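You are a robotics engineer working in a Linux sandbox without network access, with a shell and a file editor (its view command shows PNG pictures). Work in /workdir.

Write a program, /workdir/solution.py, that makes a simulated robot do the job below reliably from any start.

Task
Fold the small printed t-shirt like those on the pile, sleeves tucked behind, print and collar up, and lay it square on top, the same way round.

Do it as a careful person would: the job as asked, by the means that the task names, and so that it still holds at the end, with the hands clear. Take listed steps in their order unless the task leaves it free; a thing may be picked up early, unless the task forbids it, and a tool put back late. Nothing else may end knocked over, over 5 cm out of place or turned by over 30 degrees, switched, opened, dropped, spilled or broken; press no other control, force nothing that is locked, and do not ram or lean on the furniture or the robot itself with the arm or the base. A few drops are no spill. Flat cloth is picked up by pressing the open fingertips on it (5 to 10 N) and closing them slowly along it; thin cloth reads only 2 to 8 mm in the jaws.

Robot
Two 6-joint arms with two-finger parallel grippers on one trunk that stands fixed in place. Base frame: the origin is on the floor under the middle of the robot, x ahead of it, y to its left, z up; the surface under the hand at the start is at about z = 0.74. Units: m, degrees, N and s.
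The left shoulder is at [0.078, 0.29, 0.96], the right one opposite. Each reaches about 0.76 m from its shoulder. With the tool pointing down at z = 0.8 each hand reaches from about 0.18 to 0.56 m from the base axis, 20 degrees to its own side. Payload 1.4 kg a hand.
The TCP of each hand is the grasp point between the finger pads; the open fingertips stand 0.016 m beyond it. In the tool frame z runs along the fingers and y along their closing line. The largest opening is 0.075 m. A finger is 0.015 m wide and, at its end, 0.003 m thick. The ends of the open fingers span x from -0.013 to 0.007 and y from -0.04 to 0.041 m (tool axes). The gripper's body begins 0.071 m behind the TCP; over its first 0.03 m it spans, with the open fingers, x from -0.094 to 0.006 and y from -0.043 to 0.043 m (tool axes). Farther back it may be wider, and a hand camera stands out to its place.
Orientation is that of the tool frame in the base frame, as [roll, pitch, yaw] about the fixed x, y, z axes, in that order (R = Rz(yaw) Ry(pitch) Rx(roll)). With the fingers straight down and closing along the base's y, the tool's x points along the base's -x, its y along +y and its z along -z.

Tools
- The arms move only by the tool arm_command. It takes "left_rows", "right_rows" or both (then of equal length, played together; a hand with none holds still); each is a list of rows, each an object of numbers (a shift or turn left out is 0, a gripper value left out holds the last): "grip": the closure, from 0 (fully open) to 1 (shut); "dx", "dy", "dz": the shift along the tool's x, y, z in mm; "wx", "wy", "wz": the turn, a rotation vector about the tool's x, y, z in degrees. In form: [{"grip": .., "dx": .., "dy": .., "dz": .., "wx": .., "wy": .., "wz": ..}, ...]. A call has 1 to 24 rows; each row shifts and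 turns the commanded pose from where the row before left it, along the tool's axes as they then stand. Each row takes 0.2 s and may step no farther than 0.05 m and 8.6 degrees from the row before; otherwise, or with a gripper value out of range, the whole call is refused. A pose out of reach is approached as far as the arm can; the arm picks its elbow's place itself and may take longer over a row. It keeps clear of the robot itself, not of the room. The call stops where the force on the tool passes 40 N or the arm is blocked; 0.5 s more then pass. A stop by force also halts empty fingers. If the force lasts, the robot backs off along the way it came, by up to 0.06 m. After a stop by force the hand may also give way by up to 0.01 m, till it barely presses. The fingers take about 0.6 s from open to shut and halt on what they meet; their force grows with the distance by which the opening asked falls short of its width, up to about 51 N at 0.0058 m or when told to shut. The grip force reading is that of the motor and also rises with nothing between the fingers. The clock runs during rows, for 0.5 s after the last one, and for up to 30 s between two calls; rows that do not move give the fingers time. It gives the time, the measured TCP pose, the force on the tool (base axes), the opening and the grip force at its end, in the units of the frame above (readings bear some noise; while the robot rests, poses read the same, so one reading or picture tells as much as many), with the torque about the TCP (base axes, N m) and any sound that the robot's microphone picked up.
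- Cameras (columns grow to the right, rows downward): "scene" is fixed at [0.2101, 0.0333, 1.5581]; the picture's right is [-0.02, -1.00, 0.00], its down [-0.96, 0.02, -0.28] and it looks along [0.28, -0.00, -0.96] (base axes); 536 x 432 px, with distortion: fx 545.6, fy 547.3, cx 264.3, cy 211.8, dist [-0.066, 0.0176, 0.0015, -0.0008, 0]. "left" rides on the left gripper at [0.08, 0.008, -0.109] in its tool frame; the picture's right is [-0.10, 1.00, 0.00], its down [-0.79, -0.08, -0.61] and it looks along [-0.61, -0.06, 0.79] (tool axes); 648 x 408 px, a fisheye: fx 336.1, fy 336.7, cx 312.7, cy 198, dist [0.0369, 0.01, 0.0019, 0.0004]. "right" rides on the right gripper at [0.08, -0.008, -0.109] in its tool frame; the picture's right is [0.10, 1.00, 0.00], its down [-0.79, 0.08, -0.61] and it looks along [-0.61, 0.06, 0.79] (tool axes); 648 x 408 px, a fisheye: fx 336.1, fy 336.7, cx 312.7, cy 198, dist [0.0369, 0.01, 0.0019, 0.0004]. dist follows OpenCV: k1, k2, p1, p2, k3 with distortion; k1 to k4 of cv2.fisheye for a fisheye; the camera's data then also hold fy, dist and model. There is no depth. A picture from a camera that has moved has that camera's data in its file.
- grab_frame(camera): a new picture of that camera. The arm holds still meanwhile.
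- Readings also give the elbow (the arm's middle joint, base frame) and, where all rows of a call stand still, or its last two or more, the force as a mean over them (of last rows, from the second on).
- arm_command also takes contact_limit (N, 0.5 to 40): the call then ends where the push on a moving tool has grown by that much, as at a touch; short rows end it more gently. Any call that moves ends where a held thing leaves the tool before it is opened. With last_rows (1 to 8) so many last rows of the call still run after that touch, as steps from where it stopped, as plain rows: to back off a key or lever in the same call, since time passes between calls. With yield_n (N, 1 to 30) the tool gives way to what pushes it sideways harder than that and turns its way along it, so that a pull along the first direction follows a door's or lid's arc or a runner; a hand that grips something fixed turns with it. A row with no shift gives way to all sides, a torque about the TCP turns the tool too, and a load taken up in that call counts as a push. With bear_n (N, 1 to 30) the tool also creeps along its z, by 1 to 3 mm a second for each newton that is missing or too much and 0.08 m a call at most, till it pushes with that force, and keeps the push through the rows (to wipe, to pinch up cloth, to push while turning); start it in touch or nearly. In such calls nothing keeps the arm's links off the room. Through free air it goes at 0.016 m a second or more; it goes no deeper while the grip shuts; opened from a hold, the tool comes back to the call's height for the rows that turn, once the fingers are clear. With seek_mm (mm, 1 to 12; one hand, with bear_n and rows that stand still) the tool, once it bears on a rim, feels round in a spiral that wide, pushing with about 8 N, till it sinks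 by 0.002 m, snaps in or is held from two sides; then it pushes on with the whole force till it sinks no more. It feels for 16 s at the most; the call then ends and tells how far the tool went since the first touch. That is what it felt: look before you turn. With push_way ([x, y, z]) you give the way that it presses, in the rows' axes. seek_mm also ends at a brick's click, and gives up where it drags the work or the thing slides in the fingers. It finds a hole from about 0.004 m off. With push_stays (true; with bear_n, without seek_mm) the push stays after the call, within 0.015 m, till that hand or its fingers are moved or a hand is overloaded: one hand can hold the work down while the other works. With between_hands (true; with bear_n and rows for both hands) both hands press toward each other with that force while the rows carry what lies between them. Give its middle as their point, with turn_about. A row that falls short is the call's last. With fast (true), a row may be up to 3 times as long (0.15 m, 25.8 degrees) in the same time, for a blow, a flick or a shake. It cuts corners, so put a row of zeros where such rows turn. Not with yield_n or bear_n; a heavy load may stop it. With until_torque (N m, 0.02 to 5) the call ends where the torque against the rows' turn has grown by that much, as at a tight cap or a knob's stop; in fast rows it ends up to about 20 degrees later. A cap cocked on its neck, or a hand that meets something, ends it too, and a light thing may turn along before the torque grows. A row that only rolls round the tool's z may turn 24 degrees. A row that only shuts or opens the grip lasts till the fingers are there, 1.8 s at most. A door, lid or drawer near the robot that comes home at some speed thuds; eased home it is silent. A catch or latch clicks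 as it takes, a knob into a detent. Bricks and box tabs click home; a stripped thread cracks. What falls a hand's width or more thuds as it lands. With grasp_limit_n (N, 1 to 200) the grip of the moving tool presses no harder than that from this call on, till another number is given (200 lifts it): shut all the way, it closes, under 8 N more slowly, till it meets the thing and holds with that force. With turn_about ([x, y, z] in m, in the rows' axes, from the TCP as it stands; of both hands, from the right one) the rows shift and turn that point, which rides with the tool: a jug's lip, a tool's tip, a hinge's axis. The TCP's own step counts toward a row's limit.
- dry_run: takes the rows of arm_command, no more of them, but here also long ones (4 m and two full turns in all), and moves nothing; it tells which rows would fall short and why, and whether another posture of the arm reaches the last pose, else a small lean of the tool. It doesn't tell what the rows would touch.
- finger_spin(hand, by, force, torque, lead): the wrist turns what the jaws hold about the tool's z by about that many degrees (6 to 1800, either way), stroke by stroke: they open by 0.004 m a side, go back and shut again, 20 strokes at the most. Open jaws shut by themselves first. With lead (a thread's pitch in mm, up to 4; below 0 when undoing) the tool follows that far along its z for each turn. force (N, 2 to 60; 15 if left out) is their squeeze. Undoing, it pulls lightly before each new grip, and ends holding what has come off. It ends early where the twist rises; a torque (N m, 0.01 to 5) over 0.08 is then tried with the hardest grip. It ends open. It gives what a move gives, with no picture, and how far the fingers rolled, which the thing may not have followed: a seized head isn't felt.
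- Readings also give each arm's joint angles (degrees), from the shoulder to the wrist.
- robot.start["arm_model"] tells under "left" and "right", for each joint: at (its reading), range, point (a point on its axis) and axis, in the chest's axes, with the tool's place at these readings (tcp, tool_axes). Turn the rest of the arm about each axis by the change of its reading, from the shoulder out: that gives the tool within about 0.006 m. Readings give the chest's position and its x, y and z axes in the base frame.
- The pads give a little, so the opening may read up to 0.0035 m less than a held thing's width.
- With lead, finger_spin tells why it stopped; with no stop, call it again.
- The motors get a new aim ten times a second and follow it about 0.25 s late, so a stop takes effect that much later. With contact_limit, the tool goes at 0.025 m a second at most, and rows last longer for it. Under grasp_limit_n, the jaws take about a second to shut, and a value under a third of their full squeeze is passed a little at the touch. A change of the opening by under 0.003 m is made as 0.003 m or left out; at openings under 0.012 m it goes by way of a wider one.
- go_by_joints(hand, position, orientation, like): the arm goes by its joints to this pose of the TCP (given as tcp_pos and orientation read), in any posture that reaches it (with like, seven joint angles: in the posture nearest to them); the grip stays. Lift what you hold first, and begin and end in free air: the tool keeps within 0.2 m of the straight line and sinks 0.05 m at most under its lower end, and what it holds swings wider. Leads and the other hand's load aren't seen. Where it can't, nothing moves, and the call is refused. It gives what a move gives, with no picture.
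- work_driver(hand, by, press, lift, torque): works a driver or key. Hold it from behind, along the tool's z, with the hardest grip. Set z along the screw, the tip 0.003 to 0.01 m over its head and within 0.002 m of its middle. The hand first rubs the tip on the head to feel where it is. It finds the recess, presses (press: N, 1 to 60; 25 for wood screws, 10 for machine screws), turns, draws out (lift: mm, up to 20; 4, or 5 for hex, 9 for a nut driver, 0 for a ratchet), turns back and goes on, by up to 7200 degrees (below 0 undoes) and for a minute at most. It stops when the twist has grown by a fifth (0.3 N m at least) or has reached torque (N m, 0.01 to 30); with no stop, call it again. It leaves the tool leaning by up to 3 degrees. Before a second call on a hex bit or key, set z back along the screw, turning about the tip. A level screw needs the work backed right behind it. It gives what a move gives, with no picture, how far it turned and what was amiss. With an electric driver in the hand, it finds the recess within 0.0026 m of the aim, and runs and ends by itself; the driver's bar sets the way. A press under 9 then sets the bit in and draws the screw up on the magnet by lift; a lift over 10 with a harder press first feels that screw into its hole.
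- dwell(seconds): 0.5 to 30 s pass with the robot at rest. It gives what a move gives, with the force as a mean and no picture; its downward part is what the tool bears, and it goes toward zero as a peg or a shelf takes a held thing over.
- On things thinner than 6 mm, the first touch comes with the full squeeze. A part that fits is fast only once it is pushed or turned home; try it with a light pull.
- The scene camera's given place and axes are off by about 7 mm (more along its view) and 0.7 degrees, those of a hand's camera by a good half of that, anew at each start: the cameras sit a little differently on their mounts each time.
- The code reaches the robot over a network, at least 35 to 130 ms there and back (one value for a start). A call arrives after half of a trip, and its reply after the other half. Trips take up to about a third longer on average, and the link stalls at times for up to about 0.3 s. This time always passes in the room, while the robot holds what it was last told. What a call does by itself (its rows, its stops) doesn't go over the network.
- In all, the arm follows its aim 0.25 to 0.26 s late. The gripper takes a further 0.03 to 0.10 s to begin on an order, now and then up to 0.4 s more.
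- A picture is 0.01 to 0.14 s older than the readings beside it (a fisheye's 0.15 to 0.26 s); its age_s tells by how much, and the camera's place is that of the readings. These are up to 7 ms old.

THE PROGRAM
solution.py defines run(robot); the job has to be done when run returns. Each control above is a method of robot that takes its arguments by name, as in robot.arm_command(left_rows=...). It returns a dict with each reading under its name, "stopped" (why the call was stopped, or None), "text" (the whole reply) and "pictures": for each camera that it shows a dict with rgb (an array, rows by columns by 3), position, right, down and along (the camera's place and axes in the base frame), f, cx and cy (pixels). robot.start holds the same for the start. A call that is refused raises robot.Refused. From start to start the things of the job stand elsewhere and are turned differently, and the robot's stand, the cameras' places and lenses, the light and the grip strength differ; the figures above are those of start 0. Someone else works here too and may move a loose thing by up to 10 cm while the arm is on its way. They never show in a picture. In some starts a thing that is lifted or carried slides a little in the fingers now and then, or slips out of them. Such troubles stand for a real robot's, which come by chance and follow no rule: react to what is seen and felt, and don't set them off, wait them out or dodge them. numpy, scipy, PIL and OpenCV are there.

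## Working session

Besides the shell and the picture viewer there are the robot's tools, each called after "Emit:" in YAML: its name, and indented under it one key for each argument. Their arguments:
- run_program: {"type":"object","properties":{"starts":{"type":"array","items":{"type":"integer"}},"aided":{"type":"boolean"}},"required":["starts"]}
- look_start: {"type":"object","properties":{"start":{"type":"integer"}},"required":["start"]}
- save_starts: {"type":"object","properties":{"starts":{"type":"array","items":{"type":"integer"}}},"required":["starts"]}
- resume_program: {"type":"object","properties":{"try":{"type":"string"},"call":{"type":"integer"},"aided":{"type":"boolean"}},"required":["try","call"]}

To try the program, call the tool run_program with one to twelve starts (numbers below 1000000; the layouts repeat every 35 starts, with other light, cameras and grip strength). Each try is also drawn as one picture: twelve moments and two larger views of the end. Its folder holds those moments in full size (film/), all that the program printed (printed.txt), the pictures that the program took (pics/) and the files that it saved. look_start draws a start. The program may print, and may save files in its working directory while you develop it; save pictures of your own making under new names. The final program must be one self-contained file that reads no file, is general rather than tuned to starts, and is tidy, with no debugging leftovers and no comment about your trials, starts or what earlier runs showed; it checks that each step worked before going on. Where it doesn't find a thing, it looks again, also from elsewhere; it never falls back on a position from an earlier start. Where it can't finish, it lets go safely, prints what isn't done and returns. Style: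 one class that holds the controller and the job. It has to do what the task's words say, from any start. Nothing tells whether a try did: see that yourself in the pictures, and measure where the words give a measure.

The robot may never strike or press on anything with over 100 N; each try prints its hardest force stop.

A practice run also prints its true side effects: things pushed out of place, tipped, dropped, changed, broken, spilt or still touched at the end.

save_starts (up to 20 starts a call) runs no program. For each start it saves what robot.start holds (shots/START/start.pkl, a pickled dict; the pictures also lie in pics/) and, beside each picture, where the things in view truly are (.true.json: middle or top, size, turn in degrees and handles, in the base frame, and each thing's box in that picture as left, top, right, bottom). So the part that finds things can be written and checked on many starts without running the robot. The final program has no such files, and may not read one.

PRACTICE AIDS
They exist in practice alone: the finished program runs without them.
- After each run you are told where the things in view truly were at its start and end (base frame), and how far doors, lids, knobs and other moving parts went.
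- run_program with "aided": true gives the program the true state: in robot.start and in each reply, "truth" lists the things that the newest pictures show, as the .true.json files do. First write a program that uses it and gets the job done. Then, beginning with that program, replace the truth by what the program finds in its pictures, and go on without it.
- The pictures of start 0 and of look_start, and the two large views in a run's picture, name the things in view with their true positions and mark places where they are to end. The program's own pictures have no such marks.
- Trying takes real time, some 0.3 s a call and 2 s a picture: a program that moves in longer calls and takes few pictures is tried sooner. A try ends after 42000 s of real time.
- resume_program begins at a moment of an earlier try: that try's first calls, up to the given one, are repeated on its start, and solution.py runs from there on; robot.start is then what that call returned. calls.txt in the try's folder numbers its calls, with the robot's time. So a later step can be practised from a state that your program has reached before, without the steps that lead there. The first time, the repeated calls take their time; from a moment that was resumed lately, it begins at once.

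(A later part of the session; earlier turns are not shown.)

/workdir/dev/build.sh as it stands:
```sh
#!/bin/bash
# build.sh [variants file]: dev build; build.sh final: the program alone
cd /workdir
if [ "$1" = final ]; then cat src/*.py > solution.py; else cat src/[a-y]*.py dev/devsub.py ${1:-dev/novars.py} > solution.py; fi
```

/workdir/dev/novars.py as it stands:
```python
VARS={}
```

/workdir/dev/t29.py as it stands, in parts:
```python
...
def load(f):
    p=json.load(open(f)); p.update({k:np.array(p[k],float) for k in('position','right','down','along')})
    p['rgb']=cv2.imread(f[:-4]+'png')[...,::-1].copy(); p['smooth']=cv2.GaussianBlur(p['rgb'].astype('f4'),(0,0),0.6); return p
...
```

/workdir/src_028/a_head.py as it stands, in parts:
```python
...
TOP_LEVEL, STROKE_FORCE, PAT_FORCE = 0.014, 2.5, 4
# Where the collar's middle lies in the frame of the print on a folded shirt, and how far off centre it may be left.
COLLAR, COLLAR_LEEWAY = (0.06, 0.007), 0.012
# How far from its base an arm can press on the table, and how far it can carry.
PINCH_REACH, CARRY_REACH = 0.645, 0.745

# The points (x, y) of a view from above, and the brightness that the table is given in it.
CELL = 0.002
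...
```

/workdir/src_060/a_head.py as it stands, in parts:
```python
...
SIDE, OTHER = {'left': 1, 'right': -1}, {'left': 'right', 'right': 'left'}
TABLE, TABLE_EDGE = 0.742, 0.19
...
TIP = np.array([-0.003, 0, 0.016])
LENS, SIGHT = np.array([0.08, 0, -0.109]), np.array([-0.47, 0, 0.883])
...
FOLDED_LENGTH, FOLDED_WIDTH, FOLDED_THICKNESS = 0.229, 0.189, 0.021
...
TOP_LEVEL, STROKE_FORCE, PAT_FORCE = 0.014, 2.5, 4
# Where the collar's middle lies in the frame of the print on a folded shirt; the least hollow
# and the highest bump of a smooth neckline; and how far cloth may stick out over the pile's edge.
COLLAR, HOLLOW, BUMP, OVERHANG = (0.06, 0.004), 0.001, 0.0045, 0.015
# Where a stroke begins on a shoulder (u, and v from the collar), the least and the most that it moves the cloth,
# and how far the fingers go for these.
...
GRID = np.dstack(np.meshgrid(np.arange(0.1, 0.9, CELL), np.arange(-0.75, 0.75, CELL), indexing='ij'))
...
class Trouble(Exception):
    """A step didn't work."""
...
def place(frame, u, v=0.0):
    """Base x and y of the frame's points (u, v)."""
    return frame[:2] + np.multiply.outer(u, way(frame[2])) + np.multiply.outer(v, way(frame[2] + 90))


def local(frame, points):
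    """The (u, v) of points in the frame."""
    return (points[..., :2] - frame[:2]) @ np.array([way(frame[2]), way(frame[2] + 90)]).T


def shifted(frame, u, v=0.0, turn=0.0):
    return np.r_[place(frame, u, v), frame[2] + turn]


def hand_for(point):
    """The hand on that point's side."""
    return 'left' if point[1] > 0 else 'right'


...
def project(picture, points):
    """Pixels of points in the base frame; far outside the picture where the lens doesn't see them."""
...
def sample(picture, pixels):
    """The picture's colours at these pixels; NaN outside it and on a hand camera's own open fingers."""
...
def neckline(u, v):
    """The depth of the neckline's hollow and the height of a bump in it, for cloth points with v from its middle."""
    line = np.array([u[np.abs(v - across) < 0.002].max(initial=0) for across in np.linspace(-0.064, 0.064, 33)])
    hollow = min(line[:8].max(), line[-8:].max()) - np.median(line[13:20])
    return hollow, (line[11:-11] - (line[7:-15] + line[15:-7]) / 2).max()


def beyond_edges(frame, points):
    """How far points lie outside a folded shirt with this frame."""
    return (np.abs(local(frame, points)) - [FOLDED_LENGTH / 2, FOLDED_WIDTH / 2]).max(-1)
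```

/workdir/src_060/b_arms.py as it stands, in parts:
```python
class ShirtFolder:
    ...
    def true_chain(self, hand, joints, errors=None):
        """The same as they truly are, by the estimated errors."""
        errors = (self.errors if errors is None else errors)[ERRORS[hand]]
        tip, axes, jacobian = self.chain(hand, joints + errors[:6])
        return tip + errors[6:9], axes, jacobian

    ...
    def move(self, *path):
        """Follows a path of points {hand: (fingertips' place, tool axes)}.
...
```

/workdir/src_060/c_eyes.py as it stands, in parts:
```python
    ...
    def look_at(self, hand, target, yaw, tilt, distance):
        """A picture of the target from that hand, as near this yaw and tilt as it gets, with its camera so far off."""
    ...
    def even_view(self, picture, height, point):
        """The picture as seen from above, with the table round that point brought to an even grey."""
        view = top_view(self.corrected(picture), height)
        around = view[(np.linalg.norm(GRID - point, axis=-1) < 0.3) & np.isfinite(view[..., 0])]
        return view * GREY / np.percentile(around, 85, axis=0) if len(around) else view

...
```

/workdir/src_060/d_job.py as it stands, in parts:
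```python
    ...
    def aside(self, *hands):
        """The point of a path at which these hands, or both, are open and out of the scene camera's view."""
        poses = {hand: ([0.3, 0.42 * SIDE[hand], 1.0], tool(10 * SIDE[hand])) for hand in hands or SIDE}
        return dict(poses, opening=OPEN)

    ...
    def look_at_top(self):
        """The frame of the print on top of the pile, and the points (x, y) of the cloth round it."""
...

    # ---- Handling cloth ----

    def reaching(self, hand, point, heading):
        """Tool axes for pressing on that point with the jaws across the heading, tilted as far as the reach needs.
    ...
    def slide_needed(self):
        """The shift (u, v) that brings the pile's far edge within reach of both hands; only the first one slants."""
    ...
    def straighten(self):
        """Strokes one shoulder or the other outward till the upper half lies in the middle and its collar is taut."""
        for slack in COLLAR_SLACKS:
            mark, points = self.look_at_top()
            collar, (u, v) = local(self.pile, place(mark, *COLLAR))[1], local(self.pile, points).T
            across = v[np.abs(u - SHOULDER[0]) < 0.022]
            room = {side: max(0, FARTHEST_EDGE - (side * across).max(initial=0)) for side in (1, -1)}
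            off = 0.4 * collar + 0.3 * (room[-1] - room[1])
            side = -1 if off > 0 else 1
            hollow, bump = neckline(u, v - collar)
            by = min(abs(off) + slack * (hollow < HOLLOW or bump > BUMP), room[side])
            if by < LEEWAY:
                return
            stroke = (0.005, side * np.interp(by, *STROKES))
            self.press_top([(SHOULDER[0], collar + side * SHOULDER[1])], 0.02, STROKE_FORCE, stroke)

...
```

View /workdir/dev/s1.png

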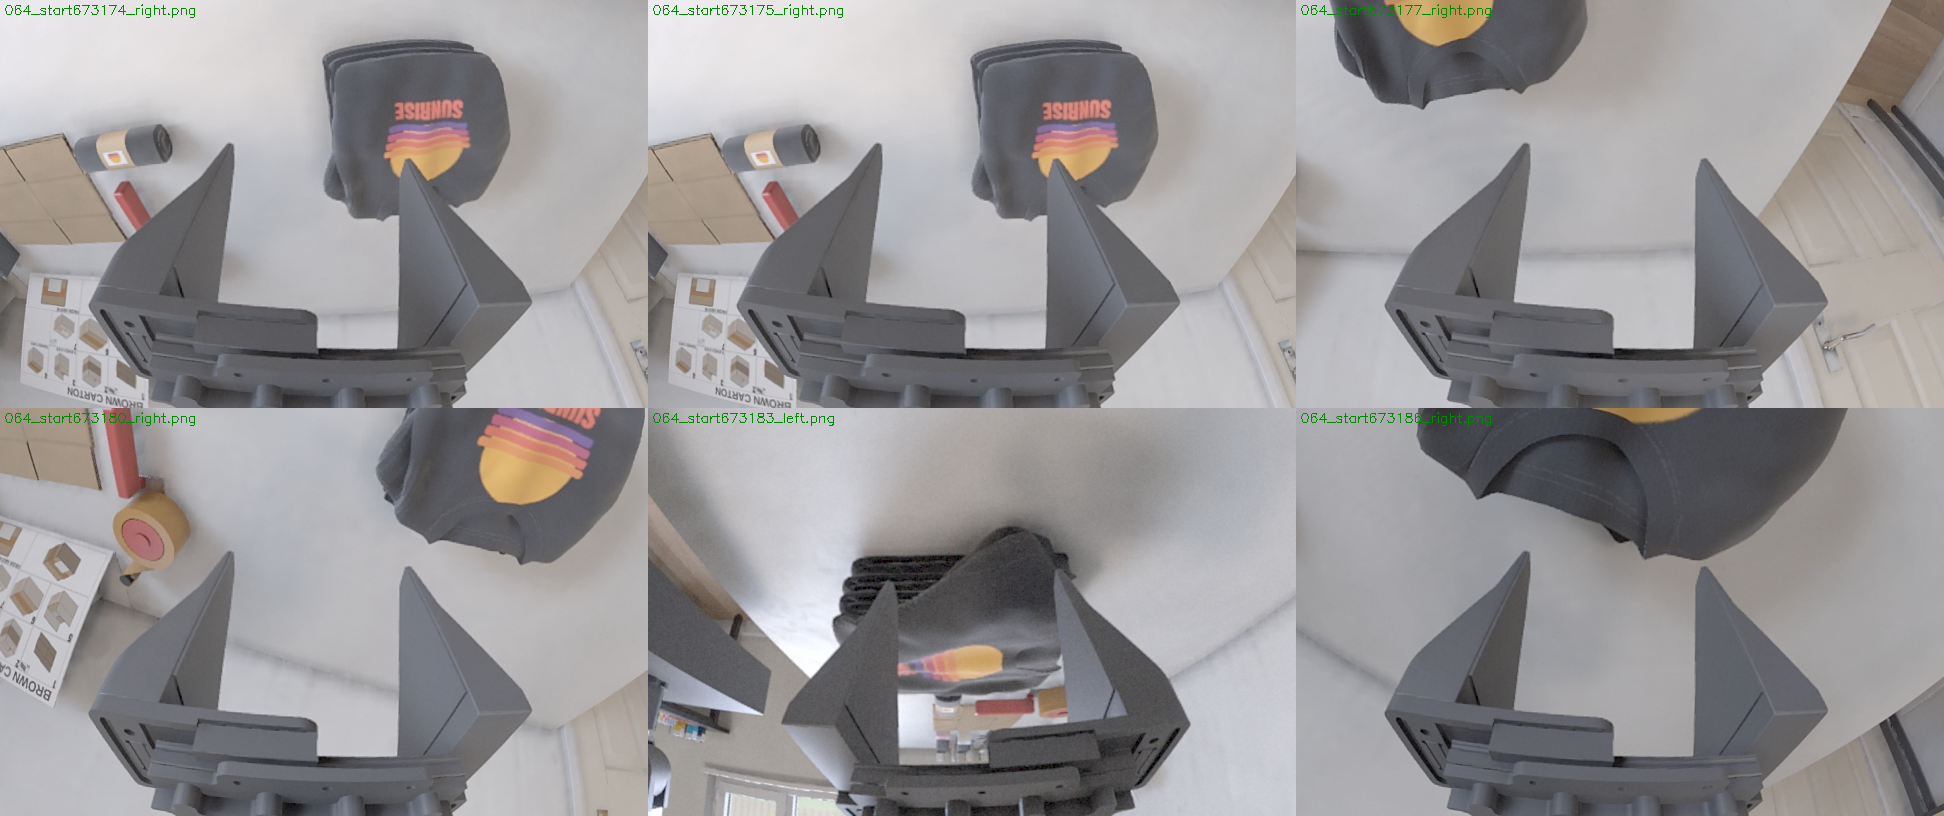

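View /workdir/dev/sheet.png

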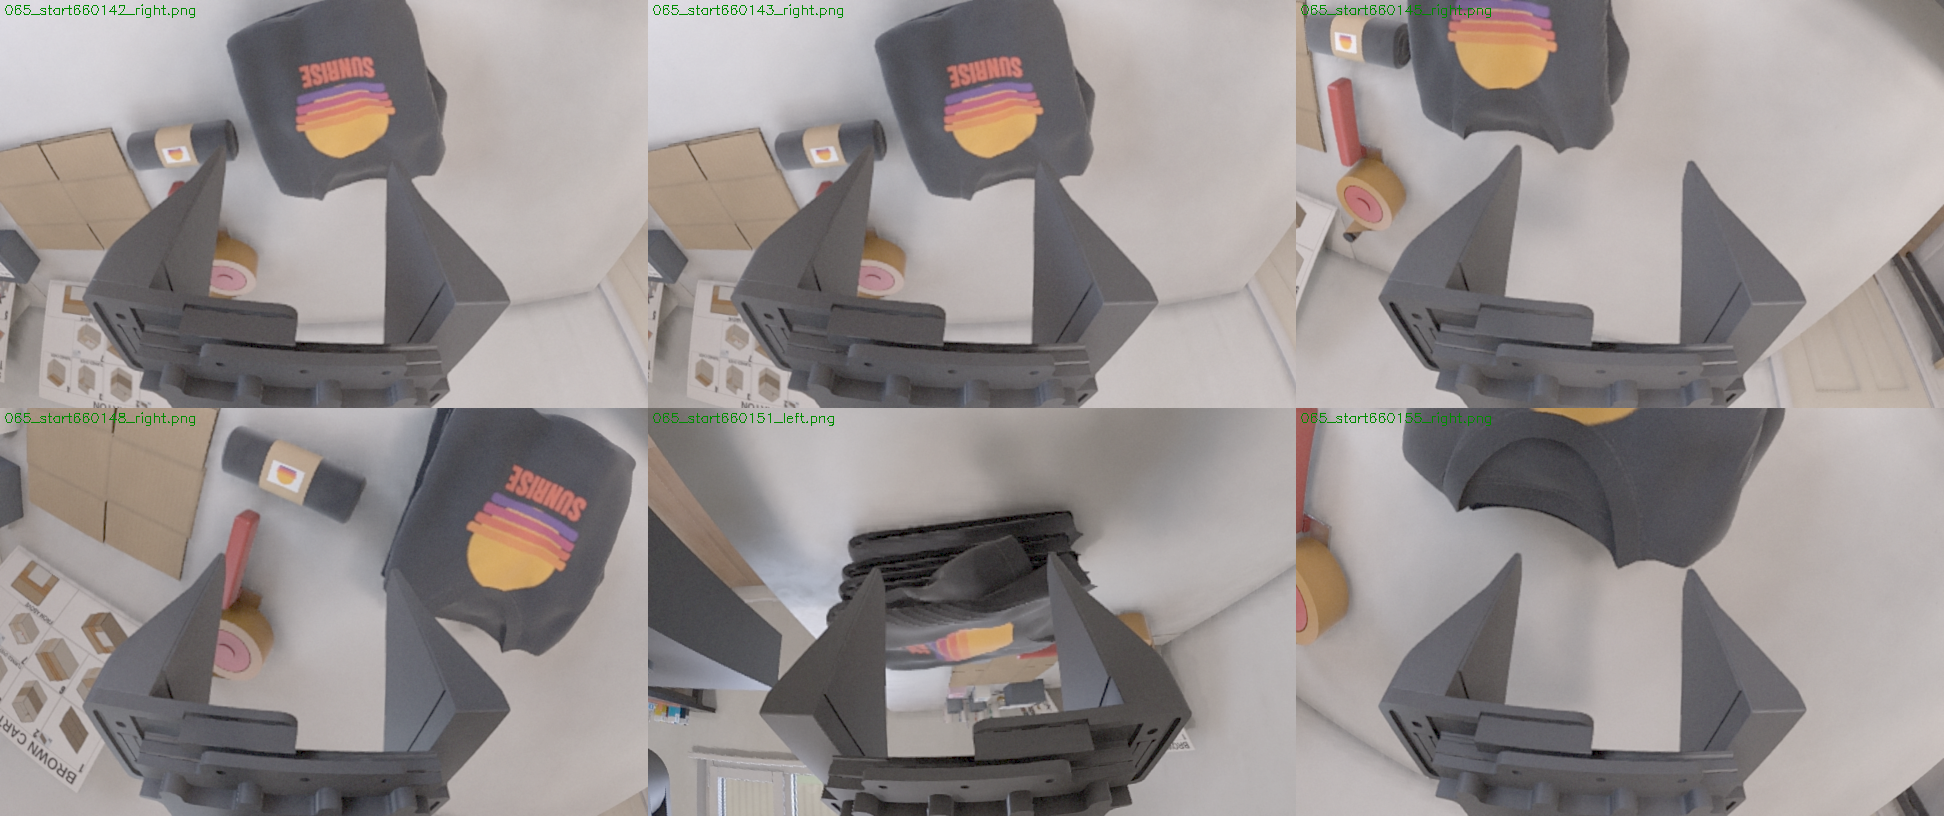

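```bash
cd /workdir; cat dev/piles.py | cut -c1-400; cat > dev/t39.py <<'E'
exec(open('/workdir/dev/replay.py').read().split("if __name__")[0])
rows={}
for r in np.loadtxt('/workdir/dev/ends.txt'): rows[int(r[1])%35]=r[2:5]+[0,0,90]
rows[18]=np.array([0.288,-0.271,3.])
print(len(rows))
class R2:
    class Refused(Exception): pass
    def __init__(s,n): s.start=pickle.load(open(f'/workdir/shots/{n}/start.pkl','rb'))
class K(Re):
    def look(s,camera): return s.true_chain(camera,s.posture[camera])[:2]
for U,H,T in ((-0.16,0.28,-8),(-0.15,0.25,-8),(-0.13,0.24,-12),(-0.12,0.22,-12)):
    out=[]
    for n,F in sorted(rows.items()):
        c=K(R2(n)); c.pile=F.copy(); c.top=0.802; c.pile=shifted(c.pile,*c.slide_needed()); c.move(c.aside())
        p0=c.robot.start['pictures']['right']; R0=Rotation.from_euler('xyz',c.robot.start['right_orientation'],degrees=True).as_matrix()
        M=R0.T@np.array([p0['right'],p0['down'],p0['along']]).T
        for side in (1,-1):
            lim=side*(FOLDED_WIDTH/2+OVERHANG)
            tip,ax=c.look_at('right',np.r_[place(c.pile,U,lim),c.top+H],c.pile[2],T,0)
            A=ax@M; pos=tip+ax@(LENS+[0,-0.008,0]-TIP)
            pic=dict(p0,position=pos,right=A[:,0],down=A[:,1],along=A[:,2],smooth=np.ones((408,648,3),'f4'))
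            us=np.arange(-0.115,0.116,0.005)
            seen=np.all([np.isfinite(sample(pic,project(pic,np.c_[place(c.pile,us,us*0+lim+side*w),us*0+c.top])[None])[0,:,0]) for w in(-0.03,0,0.02)],0)
            out.append((n,side,local(c.pile,pos)[1]-lim,seen.mean(),us[seen].min(initial=1),us[seen].max(initial=-1),tip[2],tip[0]))
    o=np.array(out); print(U,H,T,'lat',o[:,2].min().round(3),o[:,2].max().round(3),'seen min/mean',o[:,3].min().round(2),o[:,3].mean().round(2),'tip z min',o[:,6].min().round(3),'tip x min',o[:,7].min().round(3))
    print('   worst',o[np.argsort(o[:,3])[:4]][:,[0,1,3,4,5]].tolist())
E
python3 dev/t39.py
```

```text
PILES= [(0.435, -0.326, -9.0), (0.318, -0.342, 1.0), (0.346, -0.385, 3.0), (0.376, -0.299, -2.0), (0.362, -0.329, -13.0), (0.379, -0.261, 9.0), (0.334, -0.442, 9.0), (0.302, -0.384, 12.0), (0.438, -0.482, 2.0), (0.306, -0.301, 3.0), (0.35, -0.481, -4.0), (0.34, -0.43, -2.0), (0.345, -0.372, 13.0), (0.378, -0.337, 10.0), (0.423, -0.48, 4.0), (0.308, -0.38, -5.0), (0.351, -0.365, -9.0), (0.415, -0.3
35
-0.16 0.28 -8 lat -0.009 -0.008 seen min/mean 0.96 0.98 tip z min 0.947 tip x min 0.187
   worst [[4.0, -1.0, 0.9574468085106383, -0.115, 0.10500000000000019], [13.0, -1.0, 0.9574468085106383, -0.115, 0.10500000000000019], [12.0, -1.0, 0.9574468085106383, -0.115, 0.10500000000000019], [18.0, -1.0, 0.9574468085106383, -0.115, 0.10500000000000019]]
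-0.15 0.25 -8 lat -0.008 -0.008 seen min/mean 0.87 0.89 tip z min 0.917 tip x min 0.196
   worst [[20.0, -1.0, 0.8723404255319149, -0.115, 0.08500000000000017], [0.0, -1.0, 0.8936170212765957, -0.115, 0.09000000000000018], [1.0, -1.0, 0.8936170212765957, -0.115, 0.09000000000000018], [1.0, 1.0, 0.8936170212765957, -0.115, 0.09000000000000018]]
-0.13 0.24 -12 lat -0.009 -0.008 seen min/mean 0.79 0.81 tip z min 0.902 tip x min 0.206
   worst [[20.0, -1.0, 0.7872340425531915, -0.115, 0.06500000000000015], [0.0, -1.0, 0.8085106382978723, -0.115, 0.07000000000000016], [1.0, -1.0, 0.8085106382978723, -0.115, 0.07000000000000016], [1.0, 1.0, 0.8085106382978723, -0.115, 0.07000000000000016]]
-0.12 0.22 -12 lat -0.008 -0.008 seen min/mean 0.77 0.77 tip z min 0.882 tip x min 0.216
   worst [[0.0, -1.0, 0.7659574468085106, -0.115, 0.06000000000000015], [1.0, 1.0, 0.7659574468085106, -0.115, 0.06000000000000015], [1.0, -1.0, 0.7659574468085106, -0.115, 0.06000000000000015], [2.0, 1.0, 0.7659574468085106, -0.115, 0.06000000000000015]]
```

```bash
cd /workdir; sed -e "s/for U,H,T in .*/for U,H,T in ((0,0.33,-8),(0,0.31,-5),(0.02,0.33,-5),(0,0.3,0)):/" -e "s/np.r_\[place(c.pile,U,lim),c.top+H\],c.pile\[2\],T,0)/np.r_[place(c.pile,U,lim),c.top],c.pile[2],T,H)/" dev/t39.py > dev/t40.py; python3 dev/t40.py
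```

```text
35
0 0.33 -8 lat -0.033 0.016 seen min/mean 1.0 1.0 tip z min 0.967 tip x min 0.208
   worst [[0.0, 1.0, 1.0, -0.115, 0.1150000000000002], [0.0, -1.0, 1.0, -0.115, 0.1150000000000002], [1.0, 1.0, 1.0, -0.115, 0.1150000000000002], [1.0, -1.0, 1.0, -0.115, 0.1150000000000002]]
0 0.31 -5 lat -0.021 0.0 seen min/mean 1.0 1.0 tip z min 0.951 tip x min 0.231
   worst [[0.0, 1.0, 1.0, -0.115, 0.1150000000000002], [0.0, -1.0, 1.0, -0.115, 0.1150000000000002], [1.0, 1.0, 1.0, -0.115, 0.1150000000000002], [1.0, -1.0, 1.0, -0.115, 0.1150000000000002]]
0.02 0.33 -5 lat -0.028 0.01 seen min/mean 0.96 0.97 tip z min 0.966 tip x min 0.232
   worst [[1.0, 1.0, 0.9574468085106383, -0.105, 0.1150000000000002], [2.0, 1.0, 0.9574468085106383, -0.105, 0.1150000000000002], [6.0, 1.0, 0.9574468085106383, -0.105, 0.1150000000000002], [7.0, 1.0, 0.9574468085106383, -0.105, 0.1150000000000002]]
0 0.3 0 lat -0.008 -0.008 seen min/mean 1.0 1.0 tip z min 0.942 tip x min 0.223
   worst [[0.0, 1.0, 1.0, -0.115, 0.1150000000000002], [0.0, -1.0, 1.0, -0.115, 0.1150000000000002], [1.0, 1.0, 1.0, -0.115, 0.1150000000000002], [1.0, -1.0, 1.0, -0.115, 0.1150000000000002]]
```

```bash
cd /workdir; python3 - <<'E'
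import re
p='src/c_eyes.py'; s=open(p).read()
print(s[-900:])
E
grep -n "OVERHANG" src/*.py
```

```text
es its points (x, y) and its widths.
        """
        points, length = self.cloth_near(frame)
        for _ in range(2):
            u, v = local(frame, points).T
            columns = [u[np.abs(v - across) < 0.005] for across in np.arange(-0.05, 0.051, 0.01)]
            hem = np.median([column.min() for column in columns if len(column)] or [u.min()])
            stations = np.arange(hem + 0.05, min(length - 0.01, hem + 0.39), 0.02)
            rows = [v[np.abs(u - station) < 0.01] for station in stations]
            if len(rows) < 4 or not all(map(len, rows)):
                raise Trouble('the shirt is bunched up')
            slope, offset = np.polyfit(stations - hem, [middle(row.min(), row.max()) for row in rows], 1)
            frame, length = shifted(frame, hem, offset, heading_of([1, slope])), length - hem
        return frame, points, np.array([np.ptp(row) for row in rows])

src/a_head.py:70:COLLAR, HOLLOW, BUMP, OVERHANG = (0.06, 0.004), 0.001, 0.0045, 0.015
src/d_job.py:411:        if (beyond_edges(self.pile, points) > OVERHANG).sum() > 20:
```

```bash
cd /workdir; python3 - <<'E'
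p='src/a_head.py'; s=open(p).read()
old='''# Where the collar's middle lies in the frame of the print on a folded shirt; the least hollow
# and the highest bump of a smooth neckline; and how far cloth may stick out over the pile's edge.
COLLAR, HOLLOW, BUMP, OVERHANG = (0.06, 0.004), 0.001, 0.0045, 0.015
'''
new='''# Where the collar's middle lies in the frame of the print on a folded shirt,
# and the least hollow and the highest bump of a smooth neckline.
COLLAR, HOLLOW, BUMP = (0.06, 0.004), 0.001, 0.0045
# How far cloth may stick out, and how far the collar and the edges may lie from the pile's.
OVERHANG, TOLERANCE = 0.015, 0.025
'''
assert old in s; open(p,'w').write(s.replace(old,new))
p='src/d_job.py'; s=open(p).read()
old='''    # ---- Handling cloth ----
'''
new='''    def sticks_out(self, side):
        """Tells whether cloth sticks out on that side of the pile.

        The camera is held over the pile's edge, so that what droops down its side shows too.
        """
        target = np.r_[place(self.pile, 0, side * (FOLDED_WIDTH / 2 + OVERHANG)), self.top]
        picture = self.look_at(hand_for(self.pile), target, self.pile[2], 0, 0.3)
        u, v = np.moveaxis(local(self.pile, GRID), -1, 0)
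        out = side * v - FOLDED_WIDTH / 2
        band = (np.abs(u) < FOLDED_LENGTH / 2) & (out > -0.035) & (GRID[..., 0] > TABLE_EDGE + 0.04)
        cloth = dark_cloth(self.even_view(picture, self.top, self.pile[:2]), band & (out < -0.01), band)
        edge = [out[cloth & (np.abs(u - station) < 0.005)].max(initial=0) for station in np.linspace(-0.1, 0.1, 21)]
        return max(edge) > min(np.median(edge) + OVERHANG, TOLERANCE)

    # ---- Handling cloth ----
'''
assert old in s; s=s.replace(old,new)
old='''        mark, points = self.look_at_top()
        collar, (u, v) = local(self.pile, place(mark, *COLLAR))[1], local(self.pile, points).T
        if np.abs(local(self.pile, mark)).max() > 0.03 or abs(collar) > 0.025:
            raise Trouble("the shirt doesn't lie square on the pile")
        if (beyond_edges(self.pile, points) > OVERHANG).sum() > 20:
'''
new='''        drooping = any(map(self.sticks_out, SIDE.values()))
        mark, points = self.look_at_top()
        collar, (u, v) = local(self.pile, place(mark, *COLLAR))[1], local(self.pile, points).T
        if np.abs(local(self.pile, mark)).max() > 0.03 or abs(collar) > TOLERANCE:
            raise Trouble("the shirt doesn't lie square on the pile")
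        if drooping or (beyond_edges(self.pile, points) > OVERHANG).sum() > 20:
'''
assert old in s; s=s.replace(old,new); open(p,'w').write(s)
E
cat > dev/r7.py <<'E'
_dc=dark_cloth
def dark_cloth(view,core,allowed):
    c=_dc(view,core,allowed); dark_cloth.last=c; return c
def JOB(s):
    s.move({'right':(np.r_[s.pile[:2],s.top+TOP_LEVEL+0.1],s.reaching('right',s.pile[:2],s.pile[2])),'opening':0.045})
    for side in (1,-1):
        r=s.sticks_out(side); uu,vv=local(s.pile,GRID[dark_cloth.last]).T
        print(side,r,[int(1000*((side*vv)[np.abs(uu-k)<0.005].max(initial=0)-FOLDED_WIDTH/2)) for k in np.linspace(-0.1,0.1,21)])
    s.look_at_top()
E
dev/rb.sh dev/r7.py
```

```text
(no output)
```

Emit:
resume_program:
  try: "060_start660"
  call: 111
  aided: true

```text
start 660: the program ran to its end; ended at 219 s after 14 calls; force stops 0; side effects: none; picture: runs/066_start660/film.png
truly, at the start (base frame, m): small printed t-shirt middle [0.438, 0.022, 0.742], its own corners (two of the hem, then the upper outer ends) [[0.231, 0.218, 0.742], [0.186, -0.112, 0.742], [0.518, -0.243, 0.743], [0.586, 0.257, 0.743]], the middle of its top edge [0.639, -0.005, 0.742], 100% lying open; folded printed t-shirt middle [0.374, -0.389, 0.792], turned -79.0 degrees; folded printed t-shirt middle [0.38, -0.389, 0.771], turned -78.0 degrees; folded printed t-shirt middle [0.385, -0.382, 0.75], turned -81.0 degrees
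truly, at the end (base frame, m): small printed t-shirt middle [0.357, -0.385, 0.814], its own corners (two of the hem, then the upper outer ends) [[0.421, -0.32, 0.806], [0.471, -0.432, 0.813], [0.375, -0.376, 0.811], [0.435, -0.395, 0.808]], the middle of its top edge [0.464, -0.367, 0.804], 28% lying open; folded printed t-shirt middle [0.374, -0.389, 0.792], turned -79.0 degrees; folded printed t-shirt middle [0.38, -0.389, 0.771], turned -78.0 degrees; folded printed t-shirt middle [0.385, -0.382, 0.75], turned -81.0 degrees; banded t-shirt roll middle [0.422, -0.598, 0.76], turned -89.0 degrees
truly, parts that move: brown carton left bottom flap turns from 90 (shut) to 0 (open) degrees: 0 at the start, 0 to 0 on the way, 0 at the end; brown carton front bottom flap turns from 90 (shut) to 0 (open) degrees: 0 at the start, 0 to 0 on the way, 0 at the end; brown carton left wall turns from 90 (shut) to 0 (open) degrees: 2 at the start, 2 to 2 on the way, 2 at the end; brown carton left top flap turns from 90 (shut) to 0 (open) degrees: 0 at the start, 0 to 0 on the way, 0 at the end
1 False [-4, -4, -4, -4, -4, -4, -2, 0, 3, 11, 16, 17, 16, 15, 14, 10, 8, 10, 9, 5, 1]
-1 False [0, 0, 0, 0, 0, 0, 1, 1, 2, 4, 5, 6, 6, 6, 6, 5, 1, 1, 0, -7, -27]
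```

```bash
cd /workdir; sed -i 's/return max(edge) > min(np.median(edge) + OVERHANG, TOLERANCE)/return max(edge) > min(np.percentile(edge, 25) + OVERHANG, TOLERANCE)/' src/d_job.py; dev/rb.sh dev/r7.py
```

```text
(no output)
```

Emit:
resume_program:
  try: "061_start673"
  call: 138
  aided: true

```text
start 673: the program ran to its end; ended at 274 s after 14 calls; force stops 0; side effects: tee pile was pushed out of place; picture: runs/067_start673/film.png
truly, at the start (base frame, m): small printed t-shirt middle [0.445, -0.07, 0.742], its own corners (two of the hem, then the upper outer ends) [[0.204, 0.082, 0.742], [0.225, -0.25, 0.742], [0.575, -0.314, 0.743], [0.544, 0.189, 0.743]], the middle of its top edge [0.648, -0.057, 0.742], 100% lying open; folded printed t-shirt middle [0.438, -0.482, 0.792], turned -88.0 degrees; folded printed t-shirt middle [0.445, -0.487, 0.771], turned -87.0 degrees; folded printed t-shirt middle [0.448, -0.483, 0.75], turned -90.0 degrees
truly, at the end (base frame, m): small printed t-shirt middle [0.418, -0.296, 0.811], its own corners (two of the hem, then the upper outer ends) [[0.489, -0.202, 0.746], [0.521, -0.323, 0.812], [0.49, -0.336, 0.813], [0.485, -0.246, 0.813]], the middle of its top edge [0.516, -0.289, 0.821], 29% lying open; folded printed t-shirt middle [0.426, -0.31, 0.792], turned -87.0 degrees; folded printed t-shirt middle [0.432, -0.312, 0.771], turned -86.0 degrees; folded printed t-shirt middle [0.437, -0.312, 0.75], turned -86.0 degrees; banded t-shirt roll middle [0.422, -0.698, 0.76], turned -89.0 degrees
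1 True [-13, -10, -6, -3, 0, 5, 8, 14, 21, 24, 28, 29, 30, 28, 27, 23, 18, 14, 7, -1, -17]
-1 False [3, 3, 3, 3, 1, 0, 2, -8, -7, 2, 5, 6, 8, 11, 12, 14, 10, 1, -10, -15, -18]
```

```bash
cd /workdir; dev/build.sh final; python3 -m py_compile solution.py; awk 'length>120' solution.py | wc -l; diff solution.py solution_060.py
```

```text
0
68,72c68,70
< # Where the collar's middle lies in the frame of the print on a folded shirt,
< # and the least hollow and the highest bump of a smooth neckline.
< COLLAR, HOLLOW, BUMP = (0.06, 0.004), 0.001, 0.0045
< # How far cloth may stick out, and how far the collar and the edges may lie from the pile's.
< OVERHANG, TOLERANCE = 0.015, 0.025
---
> # Where the collar's middle lies in the frame of the print on a folded shirt; the least hollow
> # and the highest bump of a smooth neckline; and how far cloth may stick out over the pile's edge.
> COLLAR, HOLLOW, BUMP, OVERHANG = (0.06, 0.004), 0.001, 0.0045, 0.015
744,757d741
<     def sticks_out(self, side):
<         """Tells whether cloth sticks out on that side of the pile.
< 
<         The camera is held over the pile's edge, so that what droops down its side shows too.
<         """
<         target = np.r_[place(self.pile, 0, side * (FOLDED_WIDTH / 2 + OVERHANG)), self.top]
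<         picture = self.look_at(hand_for(self.pile), target, self.pile[2], 0, 0.3)
<         u, v = np.moveaxis(local(self.pile, GRID), -1, 0)
<         out = side * v - FOLDED_WIDTH / 2
<         band = (np.abs(u) < FOLDED_LENGTH / 2) & (out > -0.035) & (GRID[..., 0] > TABLE_EDGE + 0.04)
<         cloth = dark_cloth(self.even_view(picture, self.top, self.pile[:2]), band & (out < -0.01), band)
<         edge = [out[cloth & (np.abs(u - station) < 0.005)].max(initial=0) for station in np.linspace(-0.1, 0.1, 21)]
<         return max(edge) > min(np.percentile(edge, 25) + OVERHANG, TOLERANCE)
< 
1045d1028
<         drooping = any(map(self.sticks_out, SIDE.values()))
1048c1031
<         if np.abs(local(self.pile, mark)).max() > 0.03 or abs(collar) > TOLERANCE:
---
>         if np.abs(local(self.pile, mark)).max() > 0.03 or abs(collar) > 0.025:
1050c1033
<         if drooping or (beyond_edges(self.pile, points) > OVERHANG).sum() > 20:
---
>         if (beyond_edges(self.pile, points) > OVERHANG).sum() > 20:
```

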